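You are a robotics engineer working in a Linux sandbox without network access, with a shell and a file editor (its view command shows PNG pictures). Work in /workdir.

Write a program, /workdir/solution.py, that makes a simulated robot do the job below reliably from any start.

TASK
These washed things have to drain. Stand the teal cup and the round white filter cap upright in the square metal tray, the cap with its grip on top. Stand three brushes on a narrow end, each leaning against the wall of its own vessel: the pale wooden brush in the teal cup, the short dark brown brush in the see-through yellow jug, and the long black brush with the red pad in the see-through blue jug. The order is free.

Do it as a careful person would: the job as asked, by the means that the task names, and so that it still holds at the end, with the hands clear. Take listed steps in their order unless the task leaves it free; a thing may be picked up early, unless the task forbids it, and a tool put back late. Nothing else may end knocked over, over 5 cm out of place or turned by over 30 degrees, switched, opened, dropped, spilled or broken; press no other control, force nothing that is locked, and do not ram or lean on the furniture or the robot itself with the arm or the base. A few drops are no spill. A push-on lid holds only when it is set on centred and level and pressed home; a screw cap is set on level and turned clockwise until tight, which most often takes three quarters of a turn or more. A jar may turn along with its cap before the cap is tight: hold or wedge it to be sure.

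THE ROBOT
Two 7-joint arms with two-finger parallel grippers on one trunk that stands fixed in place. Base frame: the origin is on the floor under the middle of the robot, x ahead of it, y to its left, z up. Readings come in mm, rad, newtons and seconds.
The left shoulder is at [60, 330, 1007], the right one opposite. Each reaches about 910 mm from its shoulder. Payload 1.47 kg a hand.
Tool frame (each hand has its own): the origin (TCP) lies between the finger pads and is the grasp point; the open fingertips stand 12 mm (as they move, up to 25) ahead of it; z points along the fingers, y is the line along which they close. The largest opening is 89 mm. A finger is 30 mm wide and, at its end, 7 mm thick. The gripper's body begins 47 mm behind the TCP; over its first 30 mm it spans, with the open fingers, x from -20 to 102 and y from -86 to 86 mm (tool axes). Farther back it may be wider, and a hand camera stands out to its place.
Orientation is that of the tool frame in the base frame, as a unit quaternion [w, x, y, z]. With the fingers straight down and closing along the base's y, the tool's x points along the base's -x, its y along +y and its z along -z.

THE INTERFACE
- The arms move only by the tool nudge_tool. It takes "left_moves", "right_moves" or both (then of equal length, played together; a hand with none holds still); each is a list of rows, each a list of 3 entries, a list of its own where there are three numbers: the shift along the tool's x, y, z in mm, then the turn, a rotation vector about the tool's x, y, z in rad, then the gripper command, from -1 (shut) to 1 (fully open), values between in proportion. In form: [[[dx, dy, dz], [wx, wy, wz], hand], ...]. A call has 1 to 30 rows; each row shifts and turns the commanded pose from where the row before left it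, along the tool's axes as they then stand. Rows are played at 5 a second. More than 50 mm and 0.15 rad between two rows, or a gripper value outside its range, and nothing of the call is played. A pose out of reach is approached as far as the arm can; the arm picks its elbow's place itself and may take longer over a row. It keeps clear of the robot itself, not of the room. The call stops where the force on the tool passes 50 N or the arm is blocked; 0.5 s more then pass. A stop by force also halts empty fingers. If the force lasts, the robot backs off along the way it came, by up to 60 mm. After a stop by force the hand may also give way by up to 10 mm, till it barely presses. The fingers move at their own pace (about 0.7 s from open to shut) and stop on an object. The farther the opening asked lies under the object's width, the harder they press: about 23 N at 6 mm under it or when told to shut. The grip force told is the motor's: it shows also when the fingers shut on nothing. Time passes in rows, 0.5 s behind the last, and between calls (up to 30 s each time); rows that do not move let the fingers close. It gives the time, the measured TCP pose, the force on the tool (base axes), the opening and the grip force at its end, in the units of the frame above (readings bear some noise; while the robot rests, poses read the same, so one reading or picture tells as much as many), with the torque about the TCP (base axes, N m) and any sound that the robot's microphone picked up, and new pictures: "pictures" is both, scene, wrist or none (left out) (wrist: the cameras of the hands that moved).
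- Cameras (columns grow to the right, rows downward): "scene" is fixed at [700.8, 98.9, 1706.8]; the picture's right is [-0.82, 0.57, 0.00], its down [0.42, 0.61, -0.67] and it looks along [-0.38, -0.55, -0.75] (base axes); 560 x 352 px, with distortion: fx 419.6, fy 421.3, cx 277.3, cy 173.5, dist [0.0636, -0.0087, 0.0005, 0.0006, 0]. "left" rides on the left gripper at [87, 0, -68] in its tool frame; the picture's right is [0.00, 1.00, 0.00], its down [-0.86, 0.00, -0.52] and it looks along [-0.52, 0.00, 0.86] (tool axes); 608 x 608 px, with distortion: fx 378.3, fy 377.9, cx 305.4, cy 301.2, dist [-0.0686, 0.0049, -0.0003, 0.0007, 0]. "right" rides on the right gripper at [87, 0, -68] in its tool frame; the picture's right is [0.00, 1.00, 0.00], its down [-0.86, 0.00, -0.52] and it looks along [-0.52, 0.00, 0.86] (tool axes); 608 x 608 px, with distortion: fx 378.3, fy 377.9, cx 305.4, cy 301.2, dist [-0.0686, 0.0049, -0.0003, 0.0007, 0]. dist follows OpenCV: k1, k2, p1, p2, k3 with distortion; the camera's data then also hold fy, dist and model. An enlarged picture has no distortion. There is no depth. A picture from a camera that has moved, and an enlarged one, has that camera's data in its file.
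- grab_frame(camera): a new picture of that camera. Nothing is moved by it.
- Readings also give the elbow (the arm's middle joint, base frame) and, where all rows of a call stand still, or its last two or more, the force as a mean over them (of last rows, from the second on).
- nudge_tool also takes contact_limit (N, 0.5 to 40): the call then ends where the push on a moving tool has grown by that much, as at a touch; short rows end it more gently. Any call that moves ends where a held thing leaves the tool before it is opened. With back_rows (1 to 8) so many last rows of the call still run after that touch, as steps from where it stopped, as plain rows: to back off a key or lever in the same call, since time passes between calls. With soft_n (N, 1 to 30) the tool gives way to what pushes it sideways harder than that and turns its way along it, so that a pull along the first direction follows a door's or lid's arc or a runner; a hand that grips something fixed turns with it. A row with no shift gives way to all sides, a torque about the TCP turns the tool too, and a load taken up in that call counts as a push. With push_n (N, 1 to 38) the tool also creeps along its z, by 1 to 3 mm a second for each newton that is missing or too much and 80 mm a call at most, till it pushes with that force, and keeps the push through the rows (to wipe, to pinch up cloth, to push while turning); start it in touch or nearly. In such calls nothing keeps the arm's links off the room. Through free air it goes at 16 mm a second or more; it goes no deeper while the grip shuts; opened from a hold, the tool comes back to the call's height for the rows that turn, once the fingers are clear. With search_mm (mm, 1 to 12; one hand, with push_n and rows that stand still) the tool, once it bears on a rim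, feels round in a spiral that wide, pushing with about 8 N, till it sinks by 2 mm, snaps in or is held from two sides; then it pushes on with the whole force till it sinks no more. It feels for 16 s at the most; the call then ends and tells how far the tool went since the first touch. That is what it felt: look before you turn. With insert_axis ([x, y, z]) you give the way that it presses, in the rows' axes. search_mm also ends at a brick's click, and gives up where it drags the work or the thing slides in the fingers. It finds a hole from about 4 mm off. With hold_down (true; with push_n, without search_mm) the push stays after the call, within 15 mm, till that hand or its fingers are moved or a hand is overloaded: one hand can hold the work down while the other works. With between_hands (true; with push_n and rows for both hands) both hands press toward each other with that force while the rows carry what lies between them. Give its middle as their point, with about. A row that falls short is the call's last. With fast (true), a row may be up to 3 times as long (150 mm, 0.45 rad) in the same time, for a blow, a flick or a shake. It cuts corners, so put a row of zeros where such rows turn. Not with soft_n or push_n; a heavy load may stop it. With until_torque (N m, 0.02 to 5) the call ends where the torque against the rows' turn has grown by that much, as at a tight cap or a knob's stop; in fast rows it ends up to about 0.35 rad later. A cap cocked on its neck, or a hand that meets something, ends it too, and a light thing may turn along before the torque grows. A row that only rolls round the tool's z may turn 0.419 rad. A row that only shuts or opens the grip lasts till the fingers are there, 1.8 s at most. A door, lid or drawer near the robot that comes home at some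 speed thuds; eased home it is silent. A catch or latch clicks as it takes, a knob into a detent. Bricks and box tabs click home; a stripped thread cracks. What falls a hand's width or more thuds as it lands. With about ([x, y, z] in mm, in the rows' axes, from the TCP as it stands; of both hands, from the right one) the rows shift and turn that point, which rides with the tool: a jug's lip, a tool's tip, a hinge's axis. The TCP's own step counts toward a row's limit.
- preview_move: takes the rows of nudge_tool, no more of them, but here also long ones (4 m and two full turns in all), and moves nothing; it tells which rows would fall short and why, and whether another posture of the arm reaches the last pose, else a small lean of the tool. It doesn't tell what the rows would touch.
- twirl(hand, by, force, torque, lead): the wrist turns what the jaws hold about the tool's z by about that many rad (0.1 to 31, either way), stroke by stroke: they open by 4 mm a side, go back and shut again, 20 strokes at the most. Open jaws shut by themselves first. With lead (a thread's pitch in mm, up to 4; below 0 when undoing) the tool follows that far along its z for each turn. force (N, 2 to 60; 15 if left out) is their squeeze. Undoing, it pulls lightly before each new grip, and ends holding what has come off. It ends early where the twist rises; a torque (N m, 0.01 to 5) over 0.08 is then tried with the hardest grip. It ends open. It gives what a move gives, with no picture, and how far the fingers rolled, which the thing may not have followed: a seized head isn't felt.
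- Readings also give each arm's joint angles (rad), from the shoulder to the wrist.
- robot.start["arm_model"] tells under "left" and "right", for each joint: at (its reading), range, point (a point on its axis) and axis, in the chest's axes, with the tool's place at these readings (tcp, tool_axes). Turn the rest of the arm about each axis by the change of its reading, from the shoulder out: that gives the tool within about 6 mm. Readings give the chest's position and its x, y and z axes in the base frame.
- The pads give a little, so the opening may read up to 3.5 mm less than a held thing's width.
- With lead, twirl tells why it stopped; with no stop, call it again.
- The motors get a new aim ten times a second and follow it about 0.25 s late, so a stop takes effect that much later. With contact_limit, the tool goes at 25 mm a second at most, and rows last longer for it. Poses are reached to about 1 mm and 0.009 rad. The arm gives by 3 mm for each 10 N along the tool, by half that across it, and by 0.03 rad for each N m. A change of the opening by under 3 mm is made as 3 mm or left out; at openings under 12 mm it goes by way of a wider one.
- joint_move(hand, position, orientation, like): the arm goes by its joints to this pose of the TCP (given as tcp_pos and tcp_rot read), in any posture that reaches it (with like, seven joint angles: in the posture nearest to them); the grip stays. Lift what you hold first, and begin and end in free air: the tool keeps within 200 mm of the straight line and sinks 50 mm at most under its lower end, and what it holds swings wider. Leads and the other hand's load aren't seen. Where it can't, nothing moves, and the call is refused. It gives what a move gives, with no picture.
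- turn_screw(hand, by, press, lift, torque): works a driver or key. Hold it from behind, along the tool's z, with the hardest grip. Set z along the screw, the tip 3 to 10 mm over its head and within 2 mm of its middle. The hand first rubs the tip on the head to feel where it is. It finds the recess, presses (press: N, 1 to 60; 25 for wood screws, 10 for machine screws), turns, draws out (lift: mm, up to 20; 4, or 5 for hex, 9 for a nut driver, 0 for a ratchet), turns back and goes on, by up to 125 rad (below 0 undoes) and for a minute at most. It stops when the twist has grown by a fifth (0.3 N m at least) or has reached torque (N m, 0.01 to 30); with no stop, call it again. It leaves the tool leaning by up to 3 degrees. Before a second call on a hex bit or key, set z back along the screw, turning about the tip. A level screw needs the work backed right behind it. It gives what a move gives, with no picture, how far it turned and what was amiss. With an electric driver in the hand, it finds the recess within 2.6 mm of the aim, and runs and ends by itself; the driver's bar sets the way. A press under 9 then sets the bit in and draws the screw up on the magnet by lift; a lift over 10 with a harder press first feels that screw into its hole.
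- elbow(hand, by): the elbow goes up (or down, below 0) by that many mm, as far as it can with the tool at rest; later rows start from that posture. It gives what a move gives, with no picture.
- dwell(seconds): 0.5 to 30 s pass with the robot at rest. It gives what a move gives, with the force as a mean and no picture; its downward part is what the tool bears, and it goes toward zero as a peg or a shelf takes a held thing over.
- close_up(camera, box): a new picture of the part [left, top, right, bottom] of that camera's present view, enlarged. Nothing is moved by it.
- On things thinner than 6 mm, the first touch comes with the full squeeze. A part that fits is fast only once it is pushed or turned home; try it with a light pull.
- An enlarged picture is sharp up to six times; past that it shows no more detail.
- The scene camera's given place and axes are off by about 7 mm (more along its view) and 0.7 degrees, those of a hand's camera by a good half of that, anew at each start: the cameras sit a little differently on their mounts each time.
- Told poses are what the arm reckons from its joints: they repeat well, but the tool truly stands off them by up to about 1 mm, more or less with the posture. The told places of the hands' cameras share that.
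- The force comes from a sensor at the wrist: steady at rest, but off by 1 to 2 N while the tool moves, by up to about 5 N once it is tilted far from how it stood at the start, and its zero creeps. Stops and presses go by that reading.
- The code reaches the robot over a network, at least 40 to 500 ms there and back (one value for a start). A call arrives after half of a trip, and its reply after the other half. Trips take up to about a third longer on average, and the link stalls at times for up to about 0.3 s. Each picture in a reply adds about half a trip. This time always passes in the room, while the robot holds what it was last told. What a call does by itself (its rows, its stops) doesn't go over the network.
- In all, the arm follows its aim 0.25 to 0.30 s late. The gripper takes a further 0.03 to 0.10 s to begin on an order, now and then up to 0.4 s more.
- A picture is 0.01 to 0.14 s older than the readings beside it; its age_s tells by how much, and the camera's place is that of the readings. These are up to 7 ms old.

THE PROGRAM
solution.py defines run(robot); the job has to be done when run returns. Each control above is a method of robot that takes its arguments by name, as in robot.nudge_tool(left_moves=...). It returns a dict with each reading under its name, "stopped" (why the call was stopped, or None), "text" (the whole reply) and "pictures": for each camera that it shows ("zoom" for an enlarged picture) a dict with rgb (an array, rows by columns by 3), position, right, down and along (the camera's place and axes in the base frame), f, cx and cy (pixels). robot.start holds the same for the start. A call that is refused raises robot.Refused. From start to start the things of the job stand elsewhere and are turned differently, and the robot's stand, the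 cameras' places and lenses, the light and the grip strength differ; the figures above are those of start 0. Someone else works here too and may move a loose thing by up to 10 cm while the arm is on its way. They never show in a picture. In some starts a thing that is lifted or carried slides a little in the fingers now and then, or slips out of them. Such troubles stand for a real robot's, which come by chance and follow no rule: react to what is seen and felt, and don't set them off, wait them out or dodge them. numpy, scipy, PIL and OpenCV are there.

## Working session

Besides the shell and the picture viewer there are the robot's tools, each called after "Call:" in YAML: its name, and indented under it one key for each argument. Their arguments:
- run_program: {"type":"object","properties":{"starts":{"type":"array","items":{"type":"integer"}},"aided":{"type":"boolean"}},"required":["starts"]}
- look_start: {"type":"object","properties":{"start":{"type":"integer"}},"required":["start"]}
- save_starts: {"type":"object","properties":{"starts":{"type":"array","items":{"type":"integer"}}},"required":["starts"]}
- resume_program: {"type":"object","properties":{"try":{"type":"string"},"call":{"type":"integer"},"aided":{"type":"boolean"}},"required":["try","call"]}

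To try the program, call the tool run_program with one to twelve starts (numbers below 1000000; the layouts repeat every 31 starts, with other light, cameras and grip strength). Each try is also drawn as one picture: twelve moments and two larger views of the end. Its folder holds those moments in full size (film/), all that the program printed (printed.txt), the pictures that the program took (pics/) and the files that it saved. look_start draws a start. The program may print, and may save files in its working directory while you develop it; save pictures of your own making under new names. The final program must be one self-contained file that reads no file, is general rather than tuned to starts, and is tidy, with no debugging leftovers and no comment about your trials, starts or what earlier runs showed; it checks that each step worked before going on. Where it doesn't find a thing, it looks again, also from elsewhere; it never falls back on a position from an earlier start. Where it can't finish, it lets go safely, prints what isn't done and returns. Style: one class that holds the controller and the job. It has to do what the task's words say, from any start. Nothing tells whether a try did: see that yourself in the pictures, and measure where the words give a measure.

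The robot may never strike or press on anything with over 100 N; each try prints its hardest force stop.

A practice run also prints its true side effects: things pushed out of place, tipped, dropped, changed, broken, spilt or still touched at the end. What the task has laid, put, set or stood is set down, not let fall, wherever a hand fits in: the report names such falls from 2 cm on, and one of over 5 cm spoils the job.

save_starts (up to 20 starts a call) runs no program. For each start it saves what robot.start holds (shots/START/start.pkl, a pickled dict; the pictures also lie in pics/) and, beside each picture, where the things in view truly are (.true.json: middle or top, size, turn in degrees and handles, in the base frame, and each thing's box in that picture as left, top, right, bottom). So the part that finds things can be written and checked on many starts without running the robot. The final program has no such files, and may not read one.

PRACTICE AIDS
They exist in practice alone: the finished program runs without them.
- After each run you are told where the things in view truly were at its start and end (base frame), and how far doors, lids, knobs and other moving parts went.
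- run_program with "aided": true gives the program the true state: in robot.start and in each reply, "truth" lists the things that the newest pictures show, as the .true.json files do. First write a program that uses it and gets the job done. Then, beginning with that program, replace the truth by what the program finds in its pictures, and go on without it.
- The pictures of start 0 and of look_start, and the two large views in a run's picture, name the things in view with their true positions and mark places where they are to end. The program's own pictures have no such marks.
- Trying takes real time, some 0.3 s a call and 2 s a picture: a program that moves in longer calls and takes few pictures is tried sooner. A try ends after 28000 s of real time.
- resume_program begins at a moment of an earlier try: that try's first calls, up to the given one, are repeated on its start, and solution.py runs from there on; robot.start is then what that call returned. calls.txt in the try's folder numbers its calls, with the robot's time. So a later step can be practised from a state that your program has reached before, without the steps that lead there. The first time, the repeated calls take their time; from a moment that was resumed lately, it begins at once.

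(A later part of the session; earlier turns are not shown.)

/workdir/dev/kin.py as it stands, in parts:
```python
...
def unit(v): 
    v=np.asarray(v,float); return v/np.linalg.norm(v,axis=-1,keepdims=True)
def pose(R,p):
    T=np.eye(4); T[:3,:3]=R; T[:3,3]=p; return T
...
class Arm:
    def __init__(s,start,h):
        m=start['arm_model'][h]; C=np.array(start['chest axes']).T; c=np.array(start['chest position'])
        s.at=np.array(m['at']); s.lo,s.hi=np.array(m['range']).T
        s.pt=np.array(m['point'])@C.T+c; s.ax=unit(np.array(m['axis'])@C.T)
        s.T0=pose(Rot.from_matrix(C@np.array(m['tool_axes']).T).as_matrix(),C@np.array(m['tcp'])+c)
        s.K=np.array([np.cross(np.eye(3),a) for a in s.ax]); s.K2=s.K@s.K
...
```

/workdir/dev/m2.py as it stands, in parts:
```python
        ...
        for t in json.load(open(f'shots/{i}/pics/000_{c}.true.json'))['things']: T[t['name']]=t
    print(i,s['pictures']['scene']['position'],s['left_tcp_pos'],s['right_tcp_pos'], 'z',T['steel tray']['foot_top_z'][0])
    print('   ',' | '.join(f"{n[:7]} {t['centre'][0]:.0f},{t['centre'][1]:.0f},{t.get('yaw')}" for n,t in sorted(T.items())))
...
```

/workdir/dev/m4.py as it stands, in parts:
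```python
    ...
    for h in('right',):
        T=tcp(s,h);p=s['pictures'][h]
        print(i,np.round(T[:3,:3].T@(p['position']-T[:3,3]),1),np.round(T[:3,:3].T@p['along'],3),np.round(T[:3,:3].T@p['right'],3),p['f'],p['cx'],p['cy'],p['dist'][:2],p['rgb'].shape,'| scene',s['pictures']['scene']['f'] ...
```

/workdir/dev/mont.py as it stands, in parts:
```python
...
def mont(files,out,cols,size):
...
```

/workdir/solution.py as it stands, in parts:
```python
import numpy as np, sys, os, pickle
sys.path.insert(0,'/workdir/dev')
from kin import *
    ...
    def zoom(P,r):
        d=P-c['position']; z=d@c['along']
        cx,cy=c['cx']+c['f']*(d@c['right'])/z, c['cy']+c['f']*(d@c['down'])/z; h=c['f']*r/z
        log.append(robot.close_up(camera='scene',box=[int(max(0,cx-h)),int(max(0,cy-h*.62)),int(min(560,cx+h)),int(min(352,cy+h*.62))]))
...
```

View /workdir/viz/a.png

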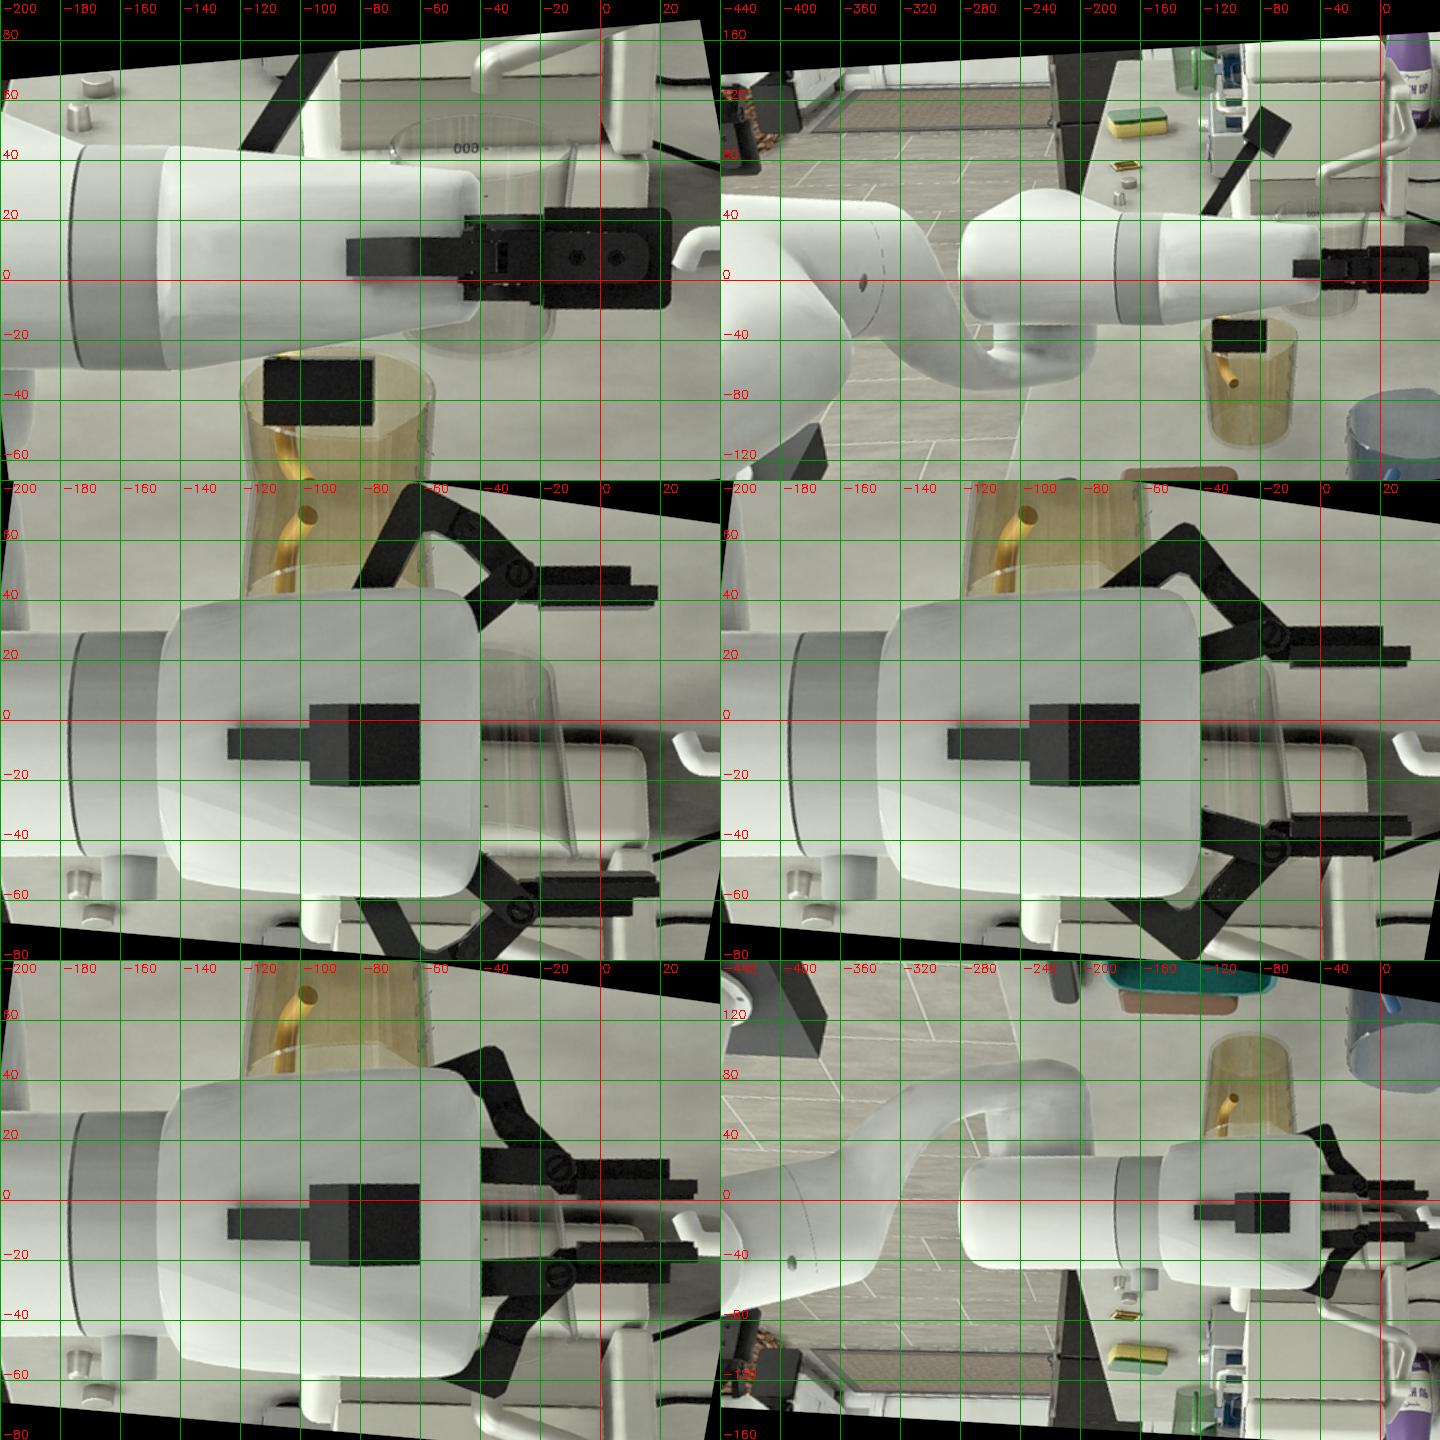

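```bash
cd /workdir; cat > dev/vis0.py <<'E'
import numpy as np, cv2, pickle, sys
from types import SimpleNamespace as NS
from scipy.spatial import ConvexHull
from scipy.spatial.transform import Rotation as Rot
from kin import pose, unit
def ring(hx,hy,r,z,cx=0,n=6):
    a=np.linspace(0,np.pi/2,n); q=np.c_[hx-r+r*np.cos(a),hy-r+r*np.sin(a)]
    xy=np.vstack([q,q[::-1]*[-1,1],-q,q[::-1]*[1,-1]])
    return np.c_[xy+[cx,0],np.full(len(xy),z)]
def disc(r,z): return ring(r,r,r,z,n=9)
def block(hx,hy,r,z0,z1,e,cx=0,e0=None):
    e0=e if e0 is None else e0
    return np.vstack([ring(hx-k*d,hy-k*d,max(r-k*d,.1),z+s*m*d,cx) for z,s,d in((z0,1,e0),(z1,-1,e)) for k,m in((0,1),(.29,.29),(1,0))])
def rod(a,b,r):
    a,b=np.array(a,float),np.array(b,float); u=unit(np.cross(b-a,[0,1,0])); t=np.linspace(0,2*np.pi,12,endpoint=False)[:,None]
    c=r*(np.cos(t)*u+np.sin(t)*[0,1,0]); return np.vstack([a+c,b+c])
def part(v,kind='solid',colour=None):
    return NS(v=v,kind=kind,colour=colour,eq=None if kind=='line' else np.unique(ConvexHull(v).equations.round(3),axis=0))
def mkview(pic,cam):
    im=pic['rgb']; f=pic['f']
    if 'dist' in pic:
        K=np.array([[f,0,pic['cx']],[0,pic['fy'],pic['cy']],[0,0,1]]); K2=K.copy(); K2[1,1]=f
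        im=cv2.undistort(im,K,np.array(pic['dist']),None,K2)
    L=np.log(cv2.GaussianBlur(im.astype('f4'),(0,0),0.8)+20)
    R=Rot.from_matrix(np.stack([pic['right'],pic['down'],pic['along']],1)).as_matrix()
    return NS(cam=cam,T0=pose(R,pic['position']),f=f,c=np.array([pic['cx'],pic['cy']]),rgb=im,L=L)
def twist(x): return pose(Rot.from_rotvec(x[3:]).as_matrix(),x[:3])
def app(T,X): return X@T[:3,:3].T+T[:3,3]
def inv(T): return pose(T[:3,:3].T,-T[:3,:3].T@T[:3,3])
def hidden(parts,eye,X):
    h=np.zeros(len(X),bool)
    for p in parts:
        if p.eq is None: continue
        s=X@p.eq[:,:3].T+p.eq[:,3]+0.7; d=(eye-X)@p.eq[:,:3].T
        t=-s/np.where(abs(d)<1e-9,1e-9,d)
        tin=np.where(d<0,t,-9).max(1); to=np.where(d>0,t,9); tout=to.min(1)
        k=(tin<tout)&(tout>0)&(tin<1)
        if p.kind=='hollow': k&=~((tin<0)&(p.eq[to.argmin(1),2]>0.99))
        h|=k
    return h
def outline(parts,T,V,step):
    M=inv(V.T)@T; out=[]
    for i,p in enumerate(parts):
        Xc=app(M,p.v)
        if Xc[:,2].min()<20: continue
        uv=Xc[:,:2]/Xc[:,2:]*Xc[:,2].mean()
        k=cv2.convexHull(uv.astype('f4'),returnPoints=False)[:,0]; k2=np.roll(k,-1)
        e=uv[k2]-uv[k]; l=np.hypot(*e.T)+1e-9; cs=np.r_[0,np.cumsum(l)]
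        s=np.arange(step/2,cs[-1],step); j=np.searchsorted(cs,s)-1; w=((s-cs[j])/l[j])[:,None]
        n=e[j][:,::-1]*[1,-1]/l[j,None]
        out.append((p.v[k[j]]*(1-w)+p.v[k2[j]]*w,n,np.full(len(s),i),k[j],k2[j],w))
    if not out: return None
    X,n,i,k,k2,w=[np.concatenate(a) for a in zip(*out)]
    Xc=app(M,X); uv=V.f*Xc[:,:2]/Xc[:,2:]+V.c
    ok=~hidden(parts,inv(M)[:3,3],X)&(uv>6).all(1)&(uv<np.array(V.rgb.shape[1::-1])-6).all(1)
    return NS(X=X[ok],n=n[ok],i=i[ok],uv=uv[ok],Xc=Xc[ok],k=k[ok],k2=k2[ok],w=w[ok])
def edges(V,o,reach):
    px=V.f/o.Xc[:,2].mean(); R=int(max(3,reach*px)); s=np.arange(-R-1,R+2)
    P=0
    for t in(-1.5,0,1.5):
        m=(o.uv[:,None]+s[None,:,None]*o.n[:,None]+t*(o.n[:,::-1]*[1,-1])[:,None]).astype('f4')
        P=P+cv2.remap(V.L,m[...,0],m[...,1],cv2.INTER_LINEAR,borderMode=cv2.BORDER_REPLICATE)/3
    g=np.linalg.norm(P[:,2:]-P[:,:-2],axis=2); s=s[1:-1]
    sc=np.sqrt(g)*np.exp(-.5*(s/R)**2); sc[:,1:-1]*=(g[:,1:-1]>=g[:,2:])&(g[:,1:-1]>=g[:,:-2]); sc[:,[0,-1]]=0
    j=np.clip(sc.argmax(1),1,len(s)-2); r=np.arange(len(j)); a,b,c=g[r,j-1],g[r,j],g[r,j+1]
    return s[j]+np.clip(.5*(c-a)/(2*b-a-c+1e-6),-1,1), b**2/(b**2+.06**2)*(sc.max(1)>0), px
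E
cat > dev/dims.py <<'E'
import sys; sys.path.insert(0,'/workdir/dev')
from vis0 import *; from mont import mont
import json
def brush(L): return (dict(hx=L/2,hy=18,r=8,z0=20,z1=42,e=4,e0=2,bx=L/2-7,by=13),lambda hx,hy,r,z0,z1,e,e0,bx,by:[part(block(hx,hy,r,z0,z1,e,0,e0)),part(np.vstack([ring(bx,by,1,0),ring(bx,by,1,21)]))])
def jug(rt,rb,h,hx,z0,z1): return (dict(rt=rt,rb=rb,hx=hx,hx0=hx,z0=z0,z1=z1,hr=5,fl=3,ri=rb-2.5),lambda rt,rb,hx,hx0,z0,z1,hr,fl,ri:[part(np.vstack([disc(rb,0),disc(rt,h)]),'line'),part(disc(rt,h),'line'),part(disc(ri,fl),'line'),
   part(rod([hx0,0,z0+5],[hx,0,z1-5],hr)),part(rod([rt-2,0,z1],[hx-5,0,z1],hr)),part(rod([rb+2,0,z0],[hx0-5,0,z0],hr))])
M={'collar brush':brush(120),'suede brush':brush(100),
 'pump filter':(dict(r=29,h=16,e=1.5,fx=26,fy=6,fh=38,fe=2),lambda r,h,e,fx,fy,fh,fe:[part(block(r,r,r,0,h,e)),part(disc(r-.3*e,h-.3*e),'line'),part(block(fx,fy,2,h-1,fh,fe,0,.1))]),
 'steam water cup':(dict(bx=60,by=35,br=12,tx=67,ty=42,tr=14,w=3.5,h=66),lambda bx,by,br,tx,ty,tr,w,h:[part(np.vstack([ring(bx,by,br,0,n=3),ring(tx,ty,tr,h,n=3)]),'hollow'),part(ring(tx-w,ty-w,tr-w,h,n=3),'line')]),
 'steel tray':(dict(b=97,br=16,t=100,tr=18,h=45),lambda b,br,t,tr,h:[part(np.vstack([ring(b,b,br,0),ring(t,t,tr,h)]),'hollow'),part(ring(t-1,t-1,tr-1,h),'line')]),
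 'clothes brush':(dict(x0=-122.5,x1=8,hy=30,r=10,h=18,e=3,x2=122.5,ny=12,nh=18,nr=6,p0=-112,p1=-4,py=24,ph=21,xn=27),lambda x0,x1,hy,r,h,e,x2,ny,nh,nr,p0,p1,py,ph,xn:[part(np.vstack([block((x1-x0)/2,hy,r,0,h,e,(x0+x1)/2),block(3,ny,3,0,h,e,xn-3)])),part(block((x2-15)/2,ny,nr,0,nh,e,(x2+15)/2)),part(ring((p1-p0)/2,py,.5,ph,(p0+p1)/2),'line')]),
 'measuring jug':jug(44,37,100,74,28,84),'catch jug':jug(49.5,42,115,80,30,98)}
V=[]
for r in('005','006'):
    log=pickle.load(open(f'/workdir/runs/{r}_start13/log.pkl','rb'))
    if r=='005': truth={t['name']:t for t in log[0]['truth']}; V+=[mkview(p,c) for c,p in log[0]['pictures'].items()]
    for k,l in enumerate(log[1:]):
        for c,p in l['pictures'].items():
            if c!='zoom': cam=c
            if r=='005' and c=='zoom' or r=='006' and k in(7,8,9,14): V.append(mkview(p,cam)); V[-1].zoom=c=='zoom'
import glob
for f in sorted(glob.glob('/workdir/runs/004_start13/pics/*zoom.json')):
    p=json.load(open(f)); p['rgb']=cv2.imread(f[:-4]+'png')[:,:,::-1]; V.append(mkview(p,'scene')); V[-1].zoom=True
names=list(M); x0=[];sig=[]; idx={}
def add(k,v,s): idx[k]=slice(len(x0),len(x0)+len(v)); x0.extend(v); sig.extend(s)
for c in('scene','left','right'): add(c,[0]*6,[7]*3+[.012]*3 if c=='scene' else [4]*3+[.007]*3)
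for n in names:
    t=truth[n]; a=np.radians(t['yaw']); c=np.array(t['centre'][:2],float); sp=.3
    if 'jug' in n: c-=np.array([np.cos(a),np.sin(a)])*(16 if n[0]=='m' else 17); sp=5
    if n=='clothes brush': a+=0
    add(n,[*c,a],[sp,sp,.006]); add(n+'d',list(M[n][0].values()),[4]*len(M[n][0]))
add('z',[904.4],[.3])
x0=np.array(x0,float); sig=np.array(sig); x=x0.copy()
def TT(n,x): p=x[idx[n]]; return pose(Rot.from_euler('z',p[2]).as_matrix(),[p[0],p[1],x[idx['z']][0]])
for it,reach in enumerate([12,10,8,6,5,4,3,3,2.5,2,2,1.5,1.5,1.5]):
    H=np.diag(1/sig**2); b=(x0-x)/sig**2
    if it<3:
        for n in names: H[idx[n+'d'],idx[n+'d']]+=np.eye(len(M[n][0]))*1e3
    for v in V: v.T=v.T0@twist(x[idx[v.cam]])
    for n in names:
        d=x[idx[n+'d']]; P=M[n][1](*d); Pd=[M[n][1](*(d+.1*e)) for e in np.eye(len(d))]; T=TT(n,x)
        for v in V:
            o=outline(P,T,v,2.5)
            if o is None or len(o.X)<20: continue
            if 'brush' in n and n!='clothes brush' and it<6: pass
            r,w,px=edges(v,o,reach); s=max(.7,.4*px); w=w/(1+(r/max(s,reach*px/3))**2)**2/s**2*.2
            g=v.f/o.Xc[:,2:]*np.c_[o.n,-(o.n*o.Xc[:,:2]).sum(1)/o.Xc[:,2]]; G=g@v.T[:3,:3].T
            J=np.zeros((len(r),len(x))); J[:,idx[v.cam]]=np.c_[-g,np.cross(g,o.Xc)]
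            J[:,idx[n]]=np.c_[G[:,:2],np.cross(o.X@T[:3,:3].T,G)[:,2]]; J[:,idx['z']]=G[:,2:]
            off=np.cumsum([0]+[len(p.v) for p in P])[o.i]
            for k,Q in enumerate(Pd):
                vv=np.vstack([p.v for p in Q]); X=vv[off+o.k]*(1-o.w)+vv[off+o.k2]*o.w
                J[:,idx[n+'d'].start+k]=(((X-o.X)/.1)@T[:3,:3].T*G).sum(1)
            H+=J.T@(J*w[:,None]); b+=J.T@(w*r)
    x+=np.linalg.solve(H,b)
for c in('scene','left','right'): print(c,np.round(x[idx[c]]*[1,1,1,57,57,57],2))
for n in names: print(n,np.round((x[idx[n]]-x0[idx[n]])*[1,1,57],1),{k:round(float(v),1) for k,v in zip(M[n][0],x[idx[n+'d']])})
ims=[]
for v in V:
    im=(255*(v.rgb[:,:,::-1]/255.)**.7).astype('u1').copy(); v.T=v.T0@twist(x[idx[v.cam]])
    for n in names:
        o=outline(M[n][1](*x[idx[n+'d']]),TT(n,x),v,2.5)
        if o is not None:
            for p in o.uv: cv2.circle(im,tuple(np.round(p).astype(int)),1,(0,0,255),-1)
    ims.append(im)
mont([ims[i] for i in(3,5,7,9,11,13,15,17,25)],'/workdir/viz/a.png',3,500)
E
time python3 dev/dims.py
```

```text
scene [-5.53 12.24  0.08  0.33 -0.12 -0.12]
left [ 3.01 -1.    8.35 -0.33 -0.34  0.28]
right [0.91 0.56 4.97 0.16 0.15 0.12]
collar brush [ 0.2 -0.1 -0.3] {'hx': 60.2, 'hy': 18.2, 'r': 13.8, 'z0': 18.7, 'z1': 41.3, 'e': 4.3, 'e0': 6.6, 'bx': 52.3, 'by': 10.3}
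suede brush [-0.8 -0.6 -0.2] {'hx': 48.6, 'hy': 17.6, 'r': 10.2, 'z0': 17.1, 'z1': 42.5, 'e': 5.5, 'e0': 5.4, 'bx': 42.0, 'by': 12.0}
pump filter [-0.4  0.1  0.1] {'r': 29.1, 'h': 12.7, 'e': 0.0, 'fx': 25.8, 'fy': 4.8, 'fh': 36.9, 'fe': 1.1}
steam water cup [ 0.2  0.1 -0.5] {'bx': 61.2, 'by': 37.9, 'br': 17.2, 'tx': 66.0, 'ty': 42.2, 'tr': 20.9, 'w': 3.6, 'h': 65.7}
steel tray [ 0.3  0.2 -0.5] {'b': 97.8, 'br': 14.2, 't': 98.2, 'tr': 18.5, 'h': 42.7}
clothes brush [ 0.5 -0.1 -0.6] {'x0': -122.4, 'x1': 4.9, 'hy': 29.3, 'r': 14.7, 'h': 17.3, 'e': 2.7, 'x2': 121.4, 'ny': 11.0, 'nh': 16.6, 'nr': 8.3, 'p0': -113.5, 'p1': -9.2, 'py': 24.6, 'ph': 19.0, 'xn': 22.5}
measuring jug [ 0.3 -2.1  0.2] {'rt': 44.8, 'rb': 38.0, 'hx': 76.9, 'hx0': 74.9, 'z0': 24.7, 'z1': 86.9, 'hr': 5.5, 'fl': 4.0, 'ri': 37.2}
catch jug [0.6 1.1 0.2] {'rt': 50.9, 'rb': 42.2, 'hx': 84.0, 'hx0': 82.0, 'z0': 28.1, 'z1': 100.1, 'hr': 5.2, 'fl': 2.5, 'ri': 43.1}
real	0m6.557s
user	0m11.429s
sys	0m0.359s
```

View /workdir/viz/a.png

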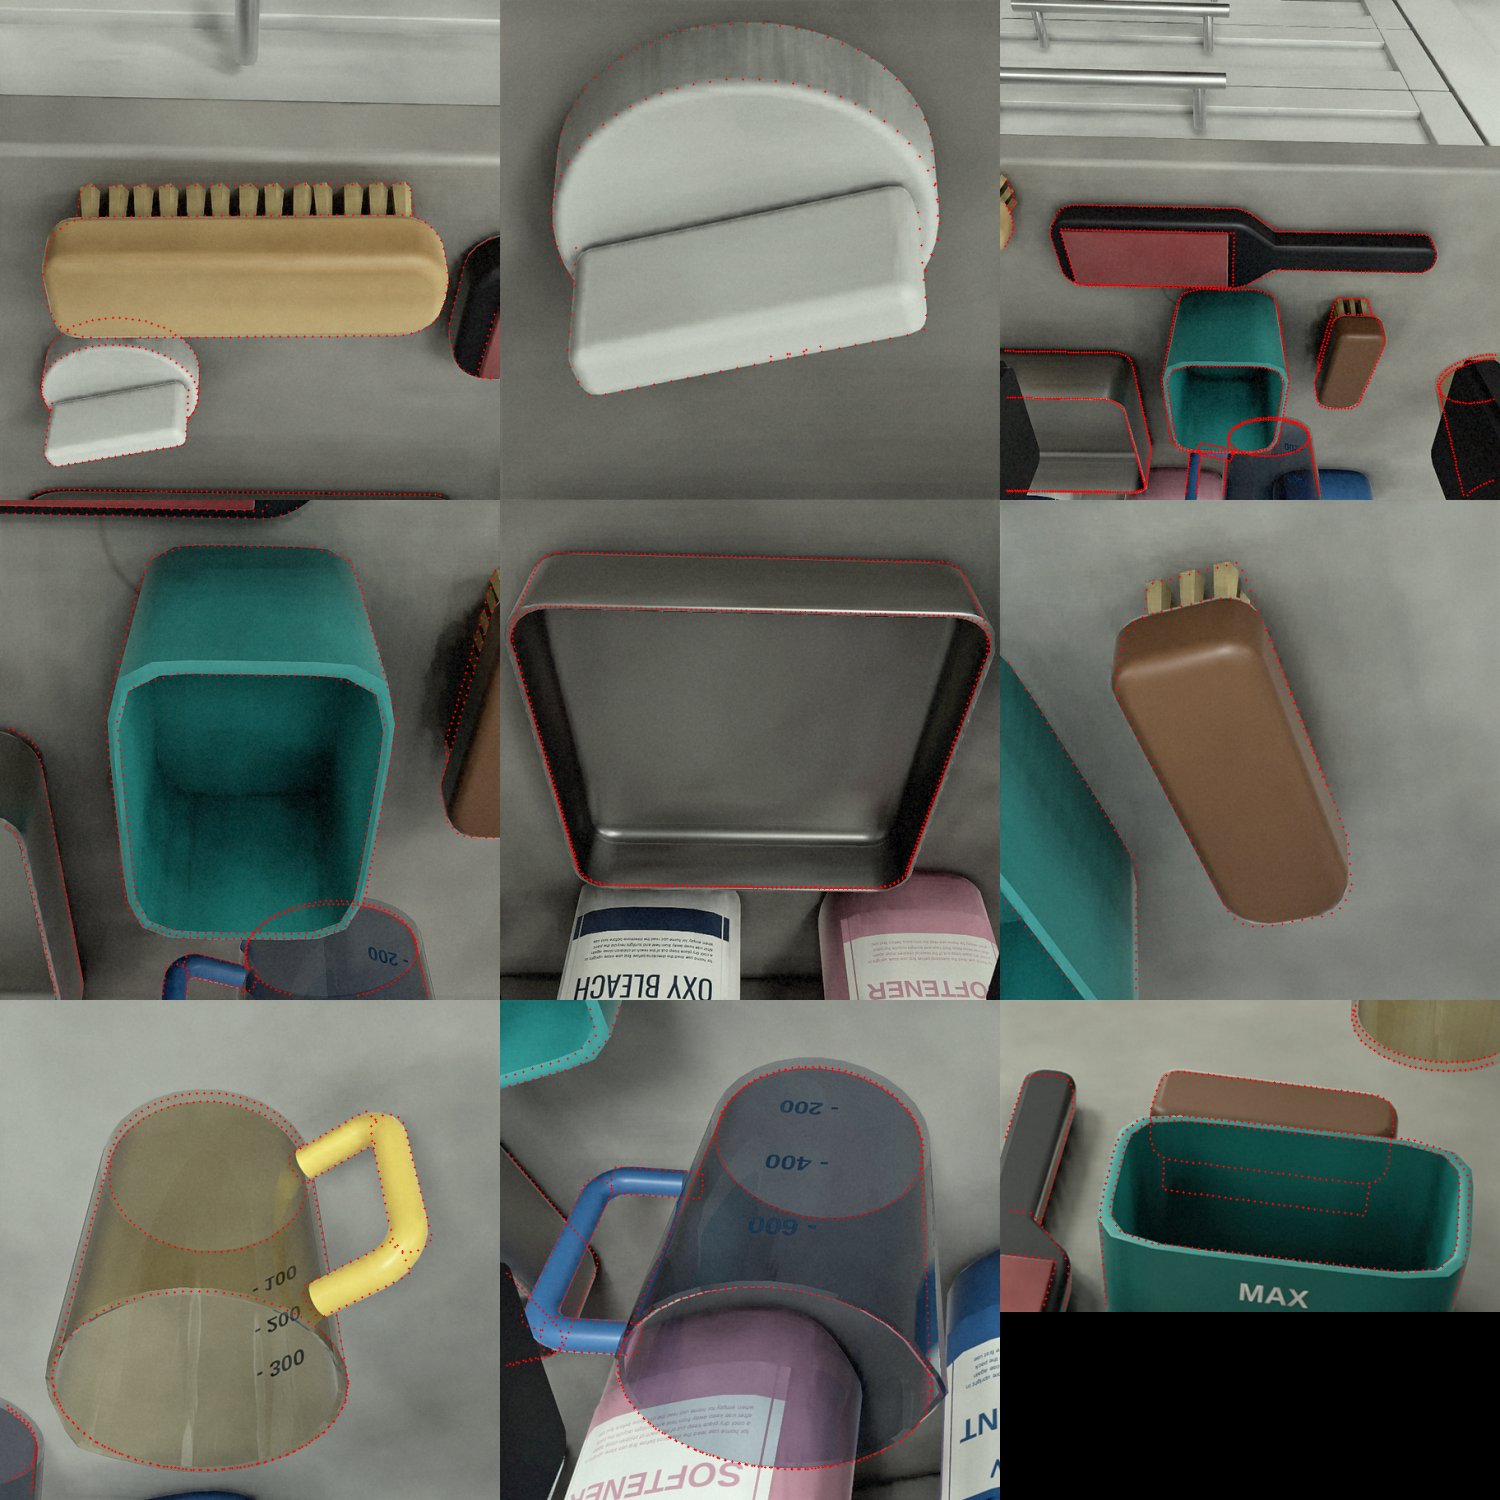

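```bash
cd /workdir; cat > dev/ortho.py <<'E'
import sys; sys.path.insert(0,'/workdir/dev')
from vis0 import *
log=pickle.load(open('/workdir/runs/006_start13/log.pkl','rb'))
cal={'left':np.r_[3,-1,8.3,np.radians([-.33,-.34,.28])],'right':np.r_[.9,.56,5,np.radians([.16,.15,.12])]}
V={}
for k,l in enumerate(log[1:]):
    for c,p in l['pictures'].items():
        if c!='scene': V[k]=mkview(p,c); V[k].T=V[k].T0@twist(cal[c]); V[k].p=p
C=pose(Rot.from_euler('z',-1.3,degrees=True).as_matrix(),[928.4,-148.6,904.4])
def ray(k,u,v):
    p=V[k].p; K=np.array([[p['f'],0,p['cx']],[0,p['fy'],p['cy']],[0,0,1]])
    x=cv2.undistortPoints(np.array([[[u%560*608/560,v%560*608/560]]],'f8'),K,p['dist'])[0,0]; T=inv(C)@V[k].T
    return T[:3,3],unit(T[:3,:3]@[*x,1])
def tri(n,*obs):
    A=0;b=0
    for o in obs:
        p,d=ray(*o); M=np.eye(3)-np.outer(d,d); A=A+M; b=b+M@p
    print(n,np.round(np.linalg.solve(A,b)))
def flat(n,o,z=0):
    p,d=ray(*o); print(n,np.round(p+d*(z-p[2])/d[2]))
# 7:022 8:024 9:027 11:031 12:034 13:036 14:039
tri('pink head',(9,1323,212),(14,845,1319),(13,218,1528)); tri('pink tip',(9,1291,247),(8,732,85),(13,203,1574),(14,930,1357))
tri('blue head',(9,1188,212),(14,732,1380)); tri('blue tip',(7,401,77),(14,830,1446),(9,1122,248))
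tri('white head',(9,1462,212),(14,910,1285),(13,328,1528)); tri('white tip',(9,1479,248),(8,920,83),(14,981,1310),(13,338,1576))
tri('jar top',(8,1041,289),(12,1377,922),(14,1066,1382)); tri('teal top',(8,1071,22),(12,1261,692),(9,1605,225),(14,947,1269))
tri('purple top',(12,1352,710),(14,1014,1272)); tri('white2 top',(12,1480,727),(14,1083,1274)); flat('green top',(12,1665,783),215); tri('spray',(12,1328,612),(14,960,1226),(13,502,1490))
flat('edge',(7,300,476)); flat('edge',(8,800,488)); flat('back',(7,200,100)); flat('dist front r',(11,775,938)); flat('dist front l',(11,660,893)); flat('glass',(11,875,910)); flat('glass handle',(11,845,938),25)
tri('dist pipe',(7,45,150),(11,871,806)); flat('dist top',(11,752,700),300)
flat('pink front l',(8,730,172));flat('pink front r',(8,812,172))
E
python3 dev/ortho.py
```

```text
pink head [  2.  -1. 226.]
pink tip [-118.   -0.  211.]
blue head [  2. 179. 227.]
blue tip [-117.  181.  211.]
white head [   4. -182.  226.]
white tip [-116. -182.  210.]
jar top [-261. -351.   51.]
teal top [  19. -381.  207.]
purple top [-102. -441.  207.]
white2 top [-221. -522.  209.]
green top [-391. -564.  215.]
spray [  50. -507.  274.]
edge [-475.  269.    0.]
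edge [-478.  -68.    0.]
back [115. 450.   0.]
dist front r [-250.  645.   -0.]
dist front l [-241.  843.    0.]
glass [-161.  542.    0.]
glass handle [-237.  556.   25.]
dist pipe [-161.  553.  158.]
dist top [-301.  588.  300.]
pink front l [-40.  75.  -0.]
pink front r [-39. -58.   0.]
```

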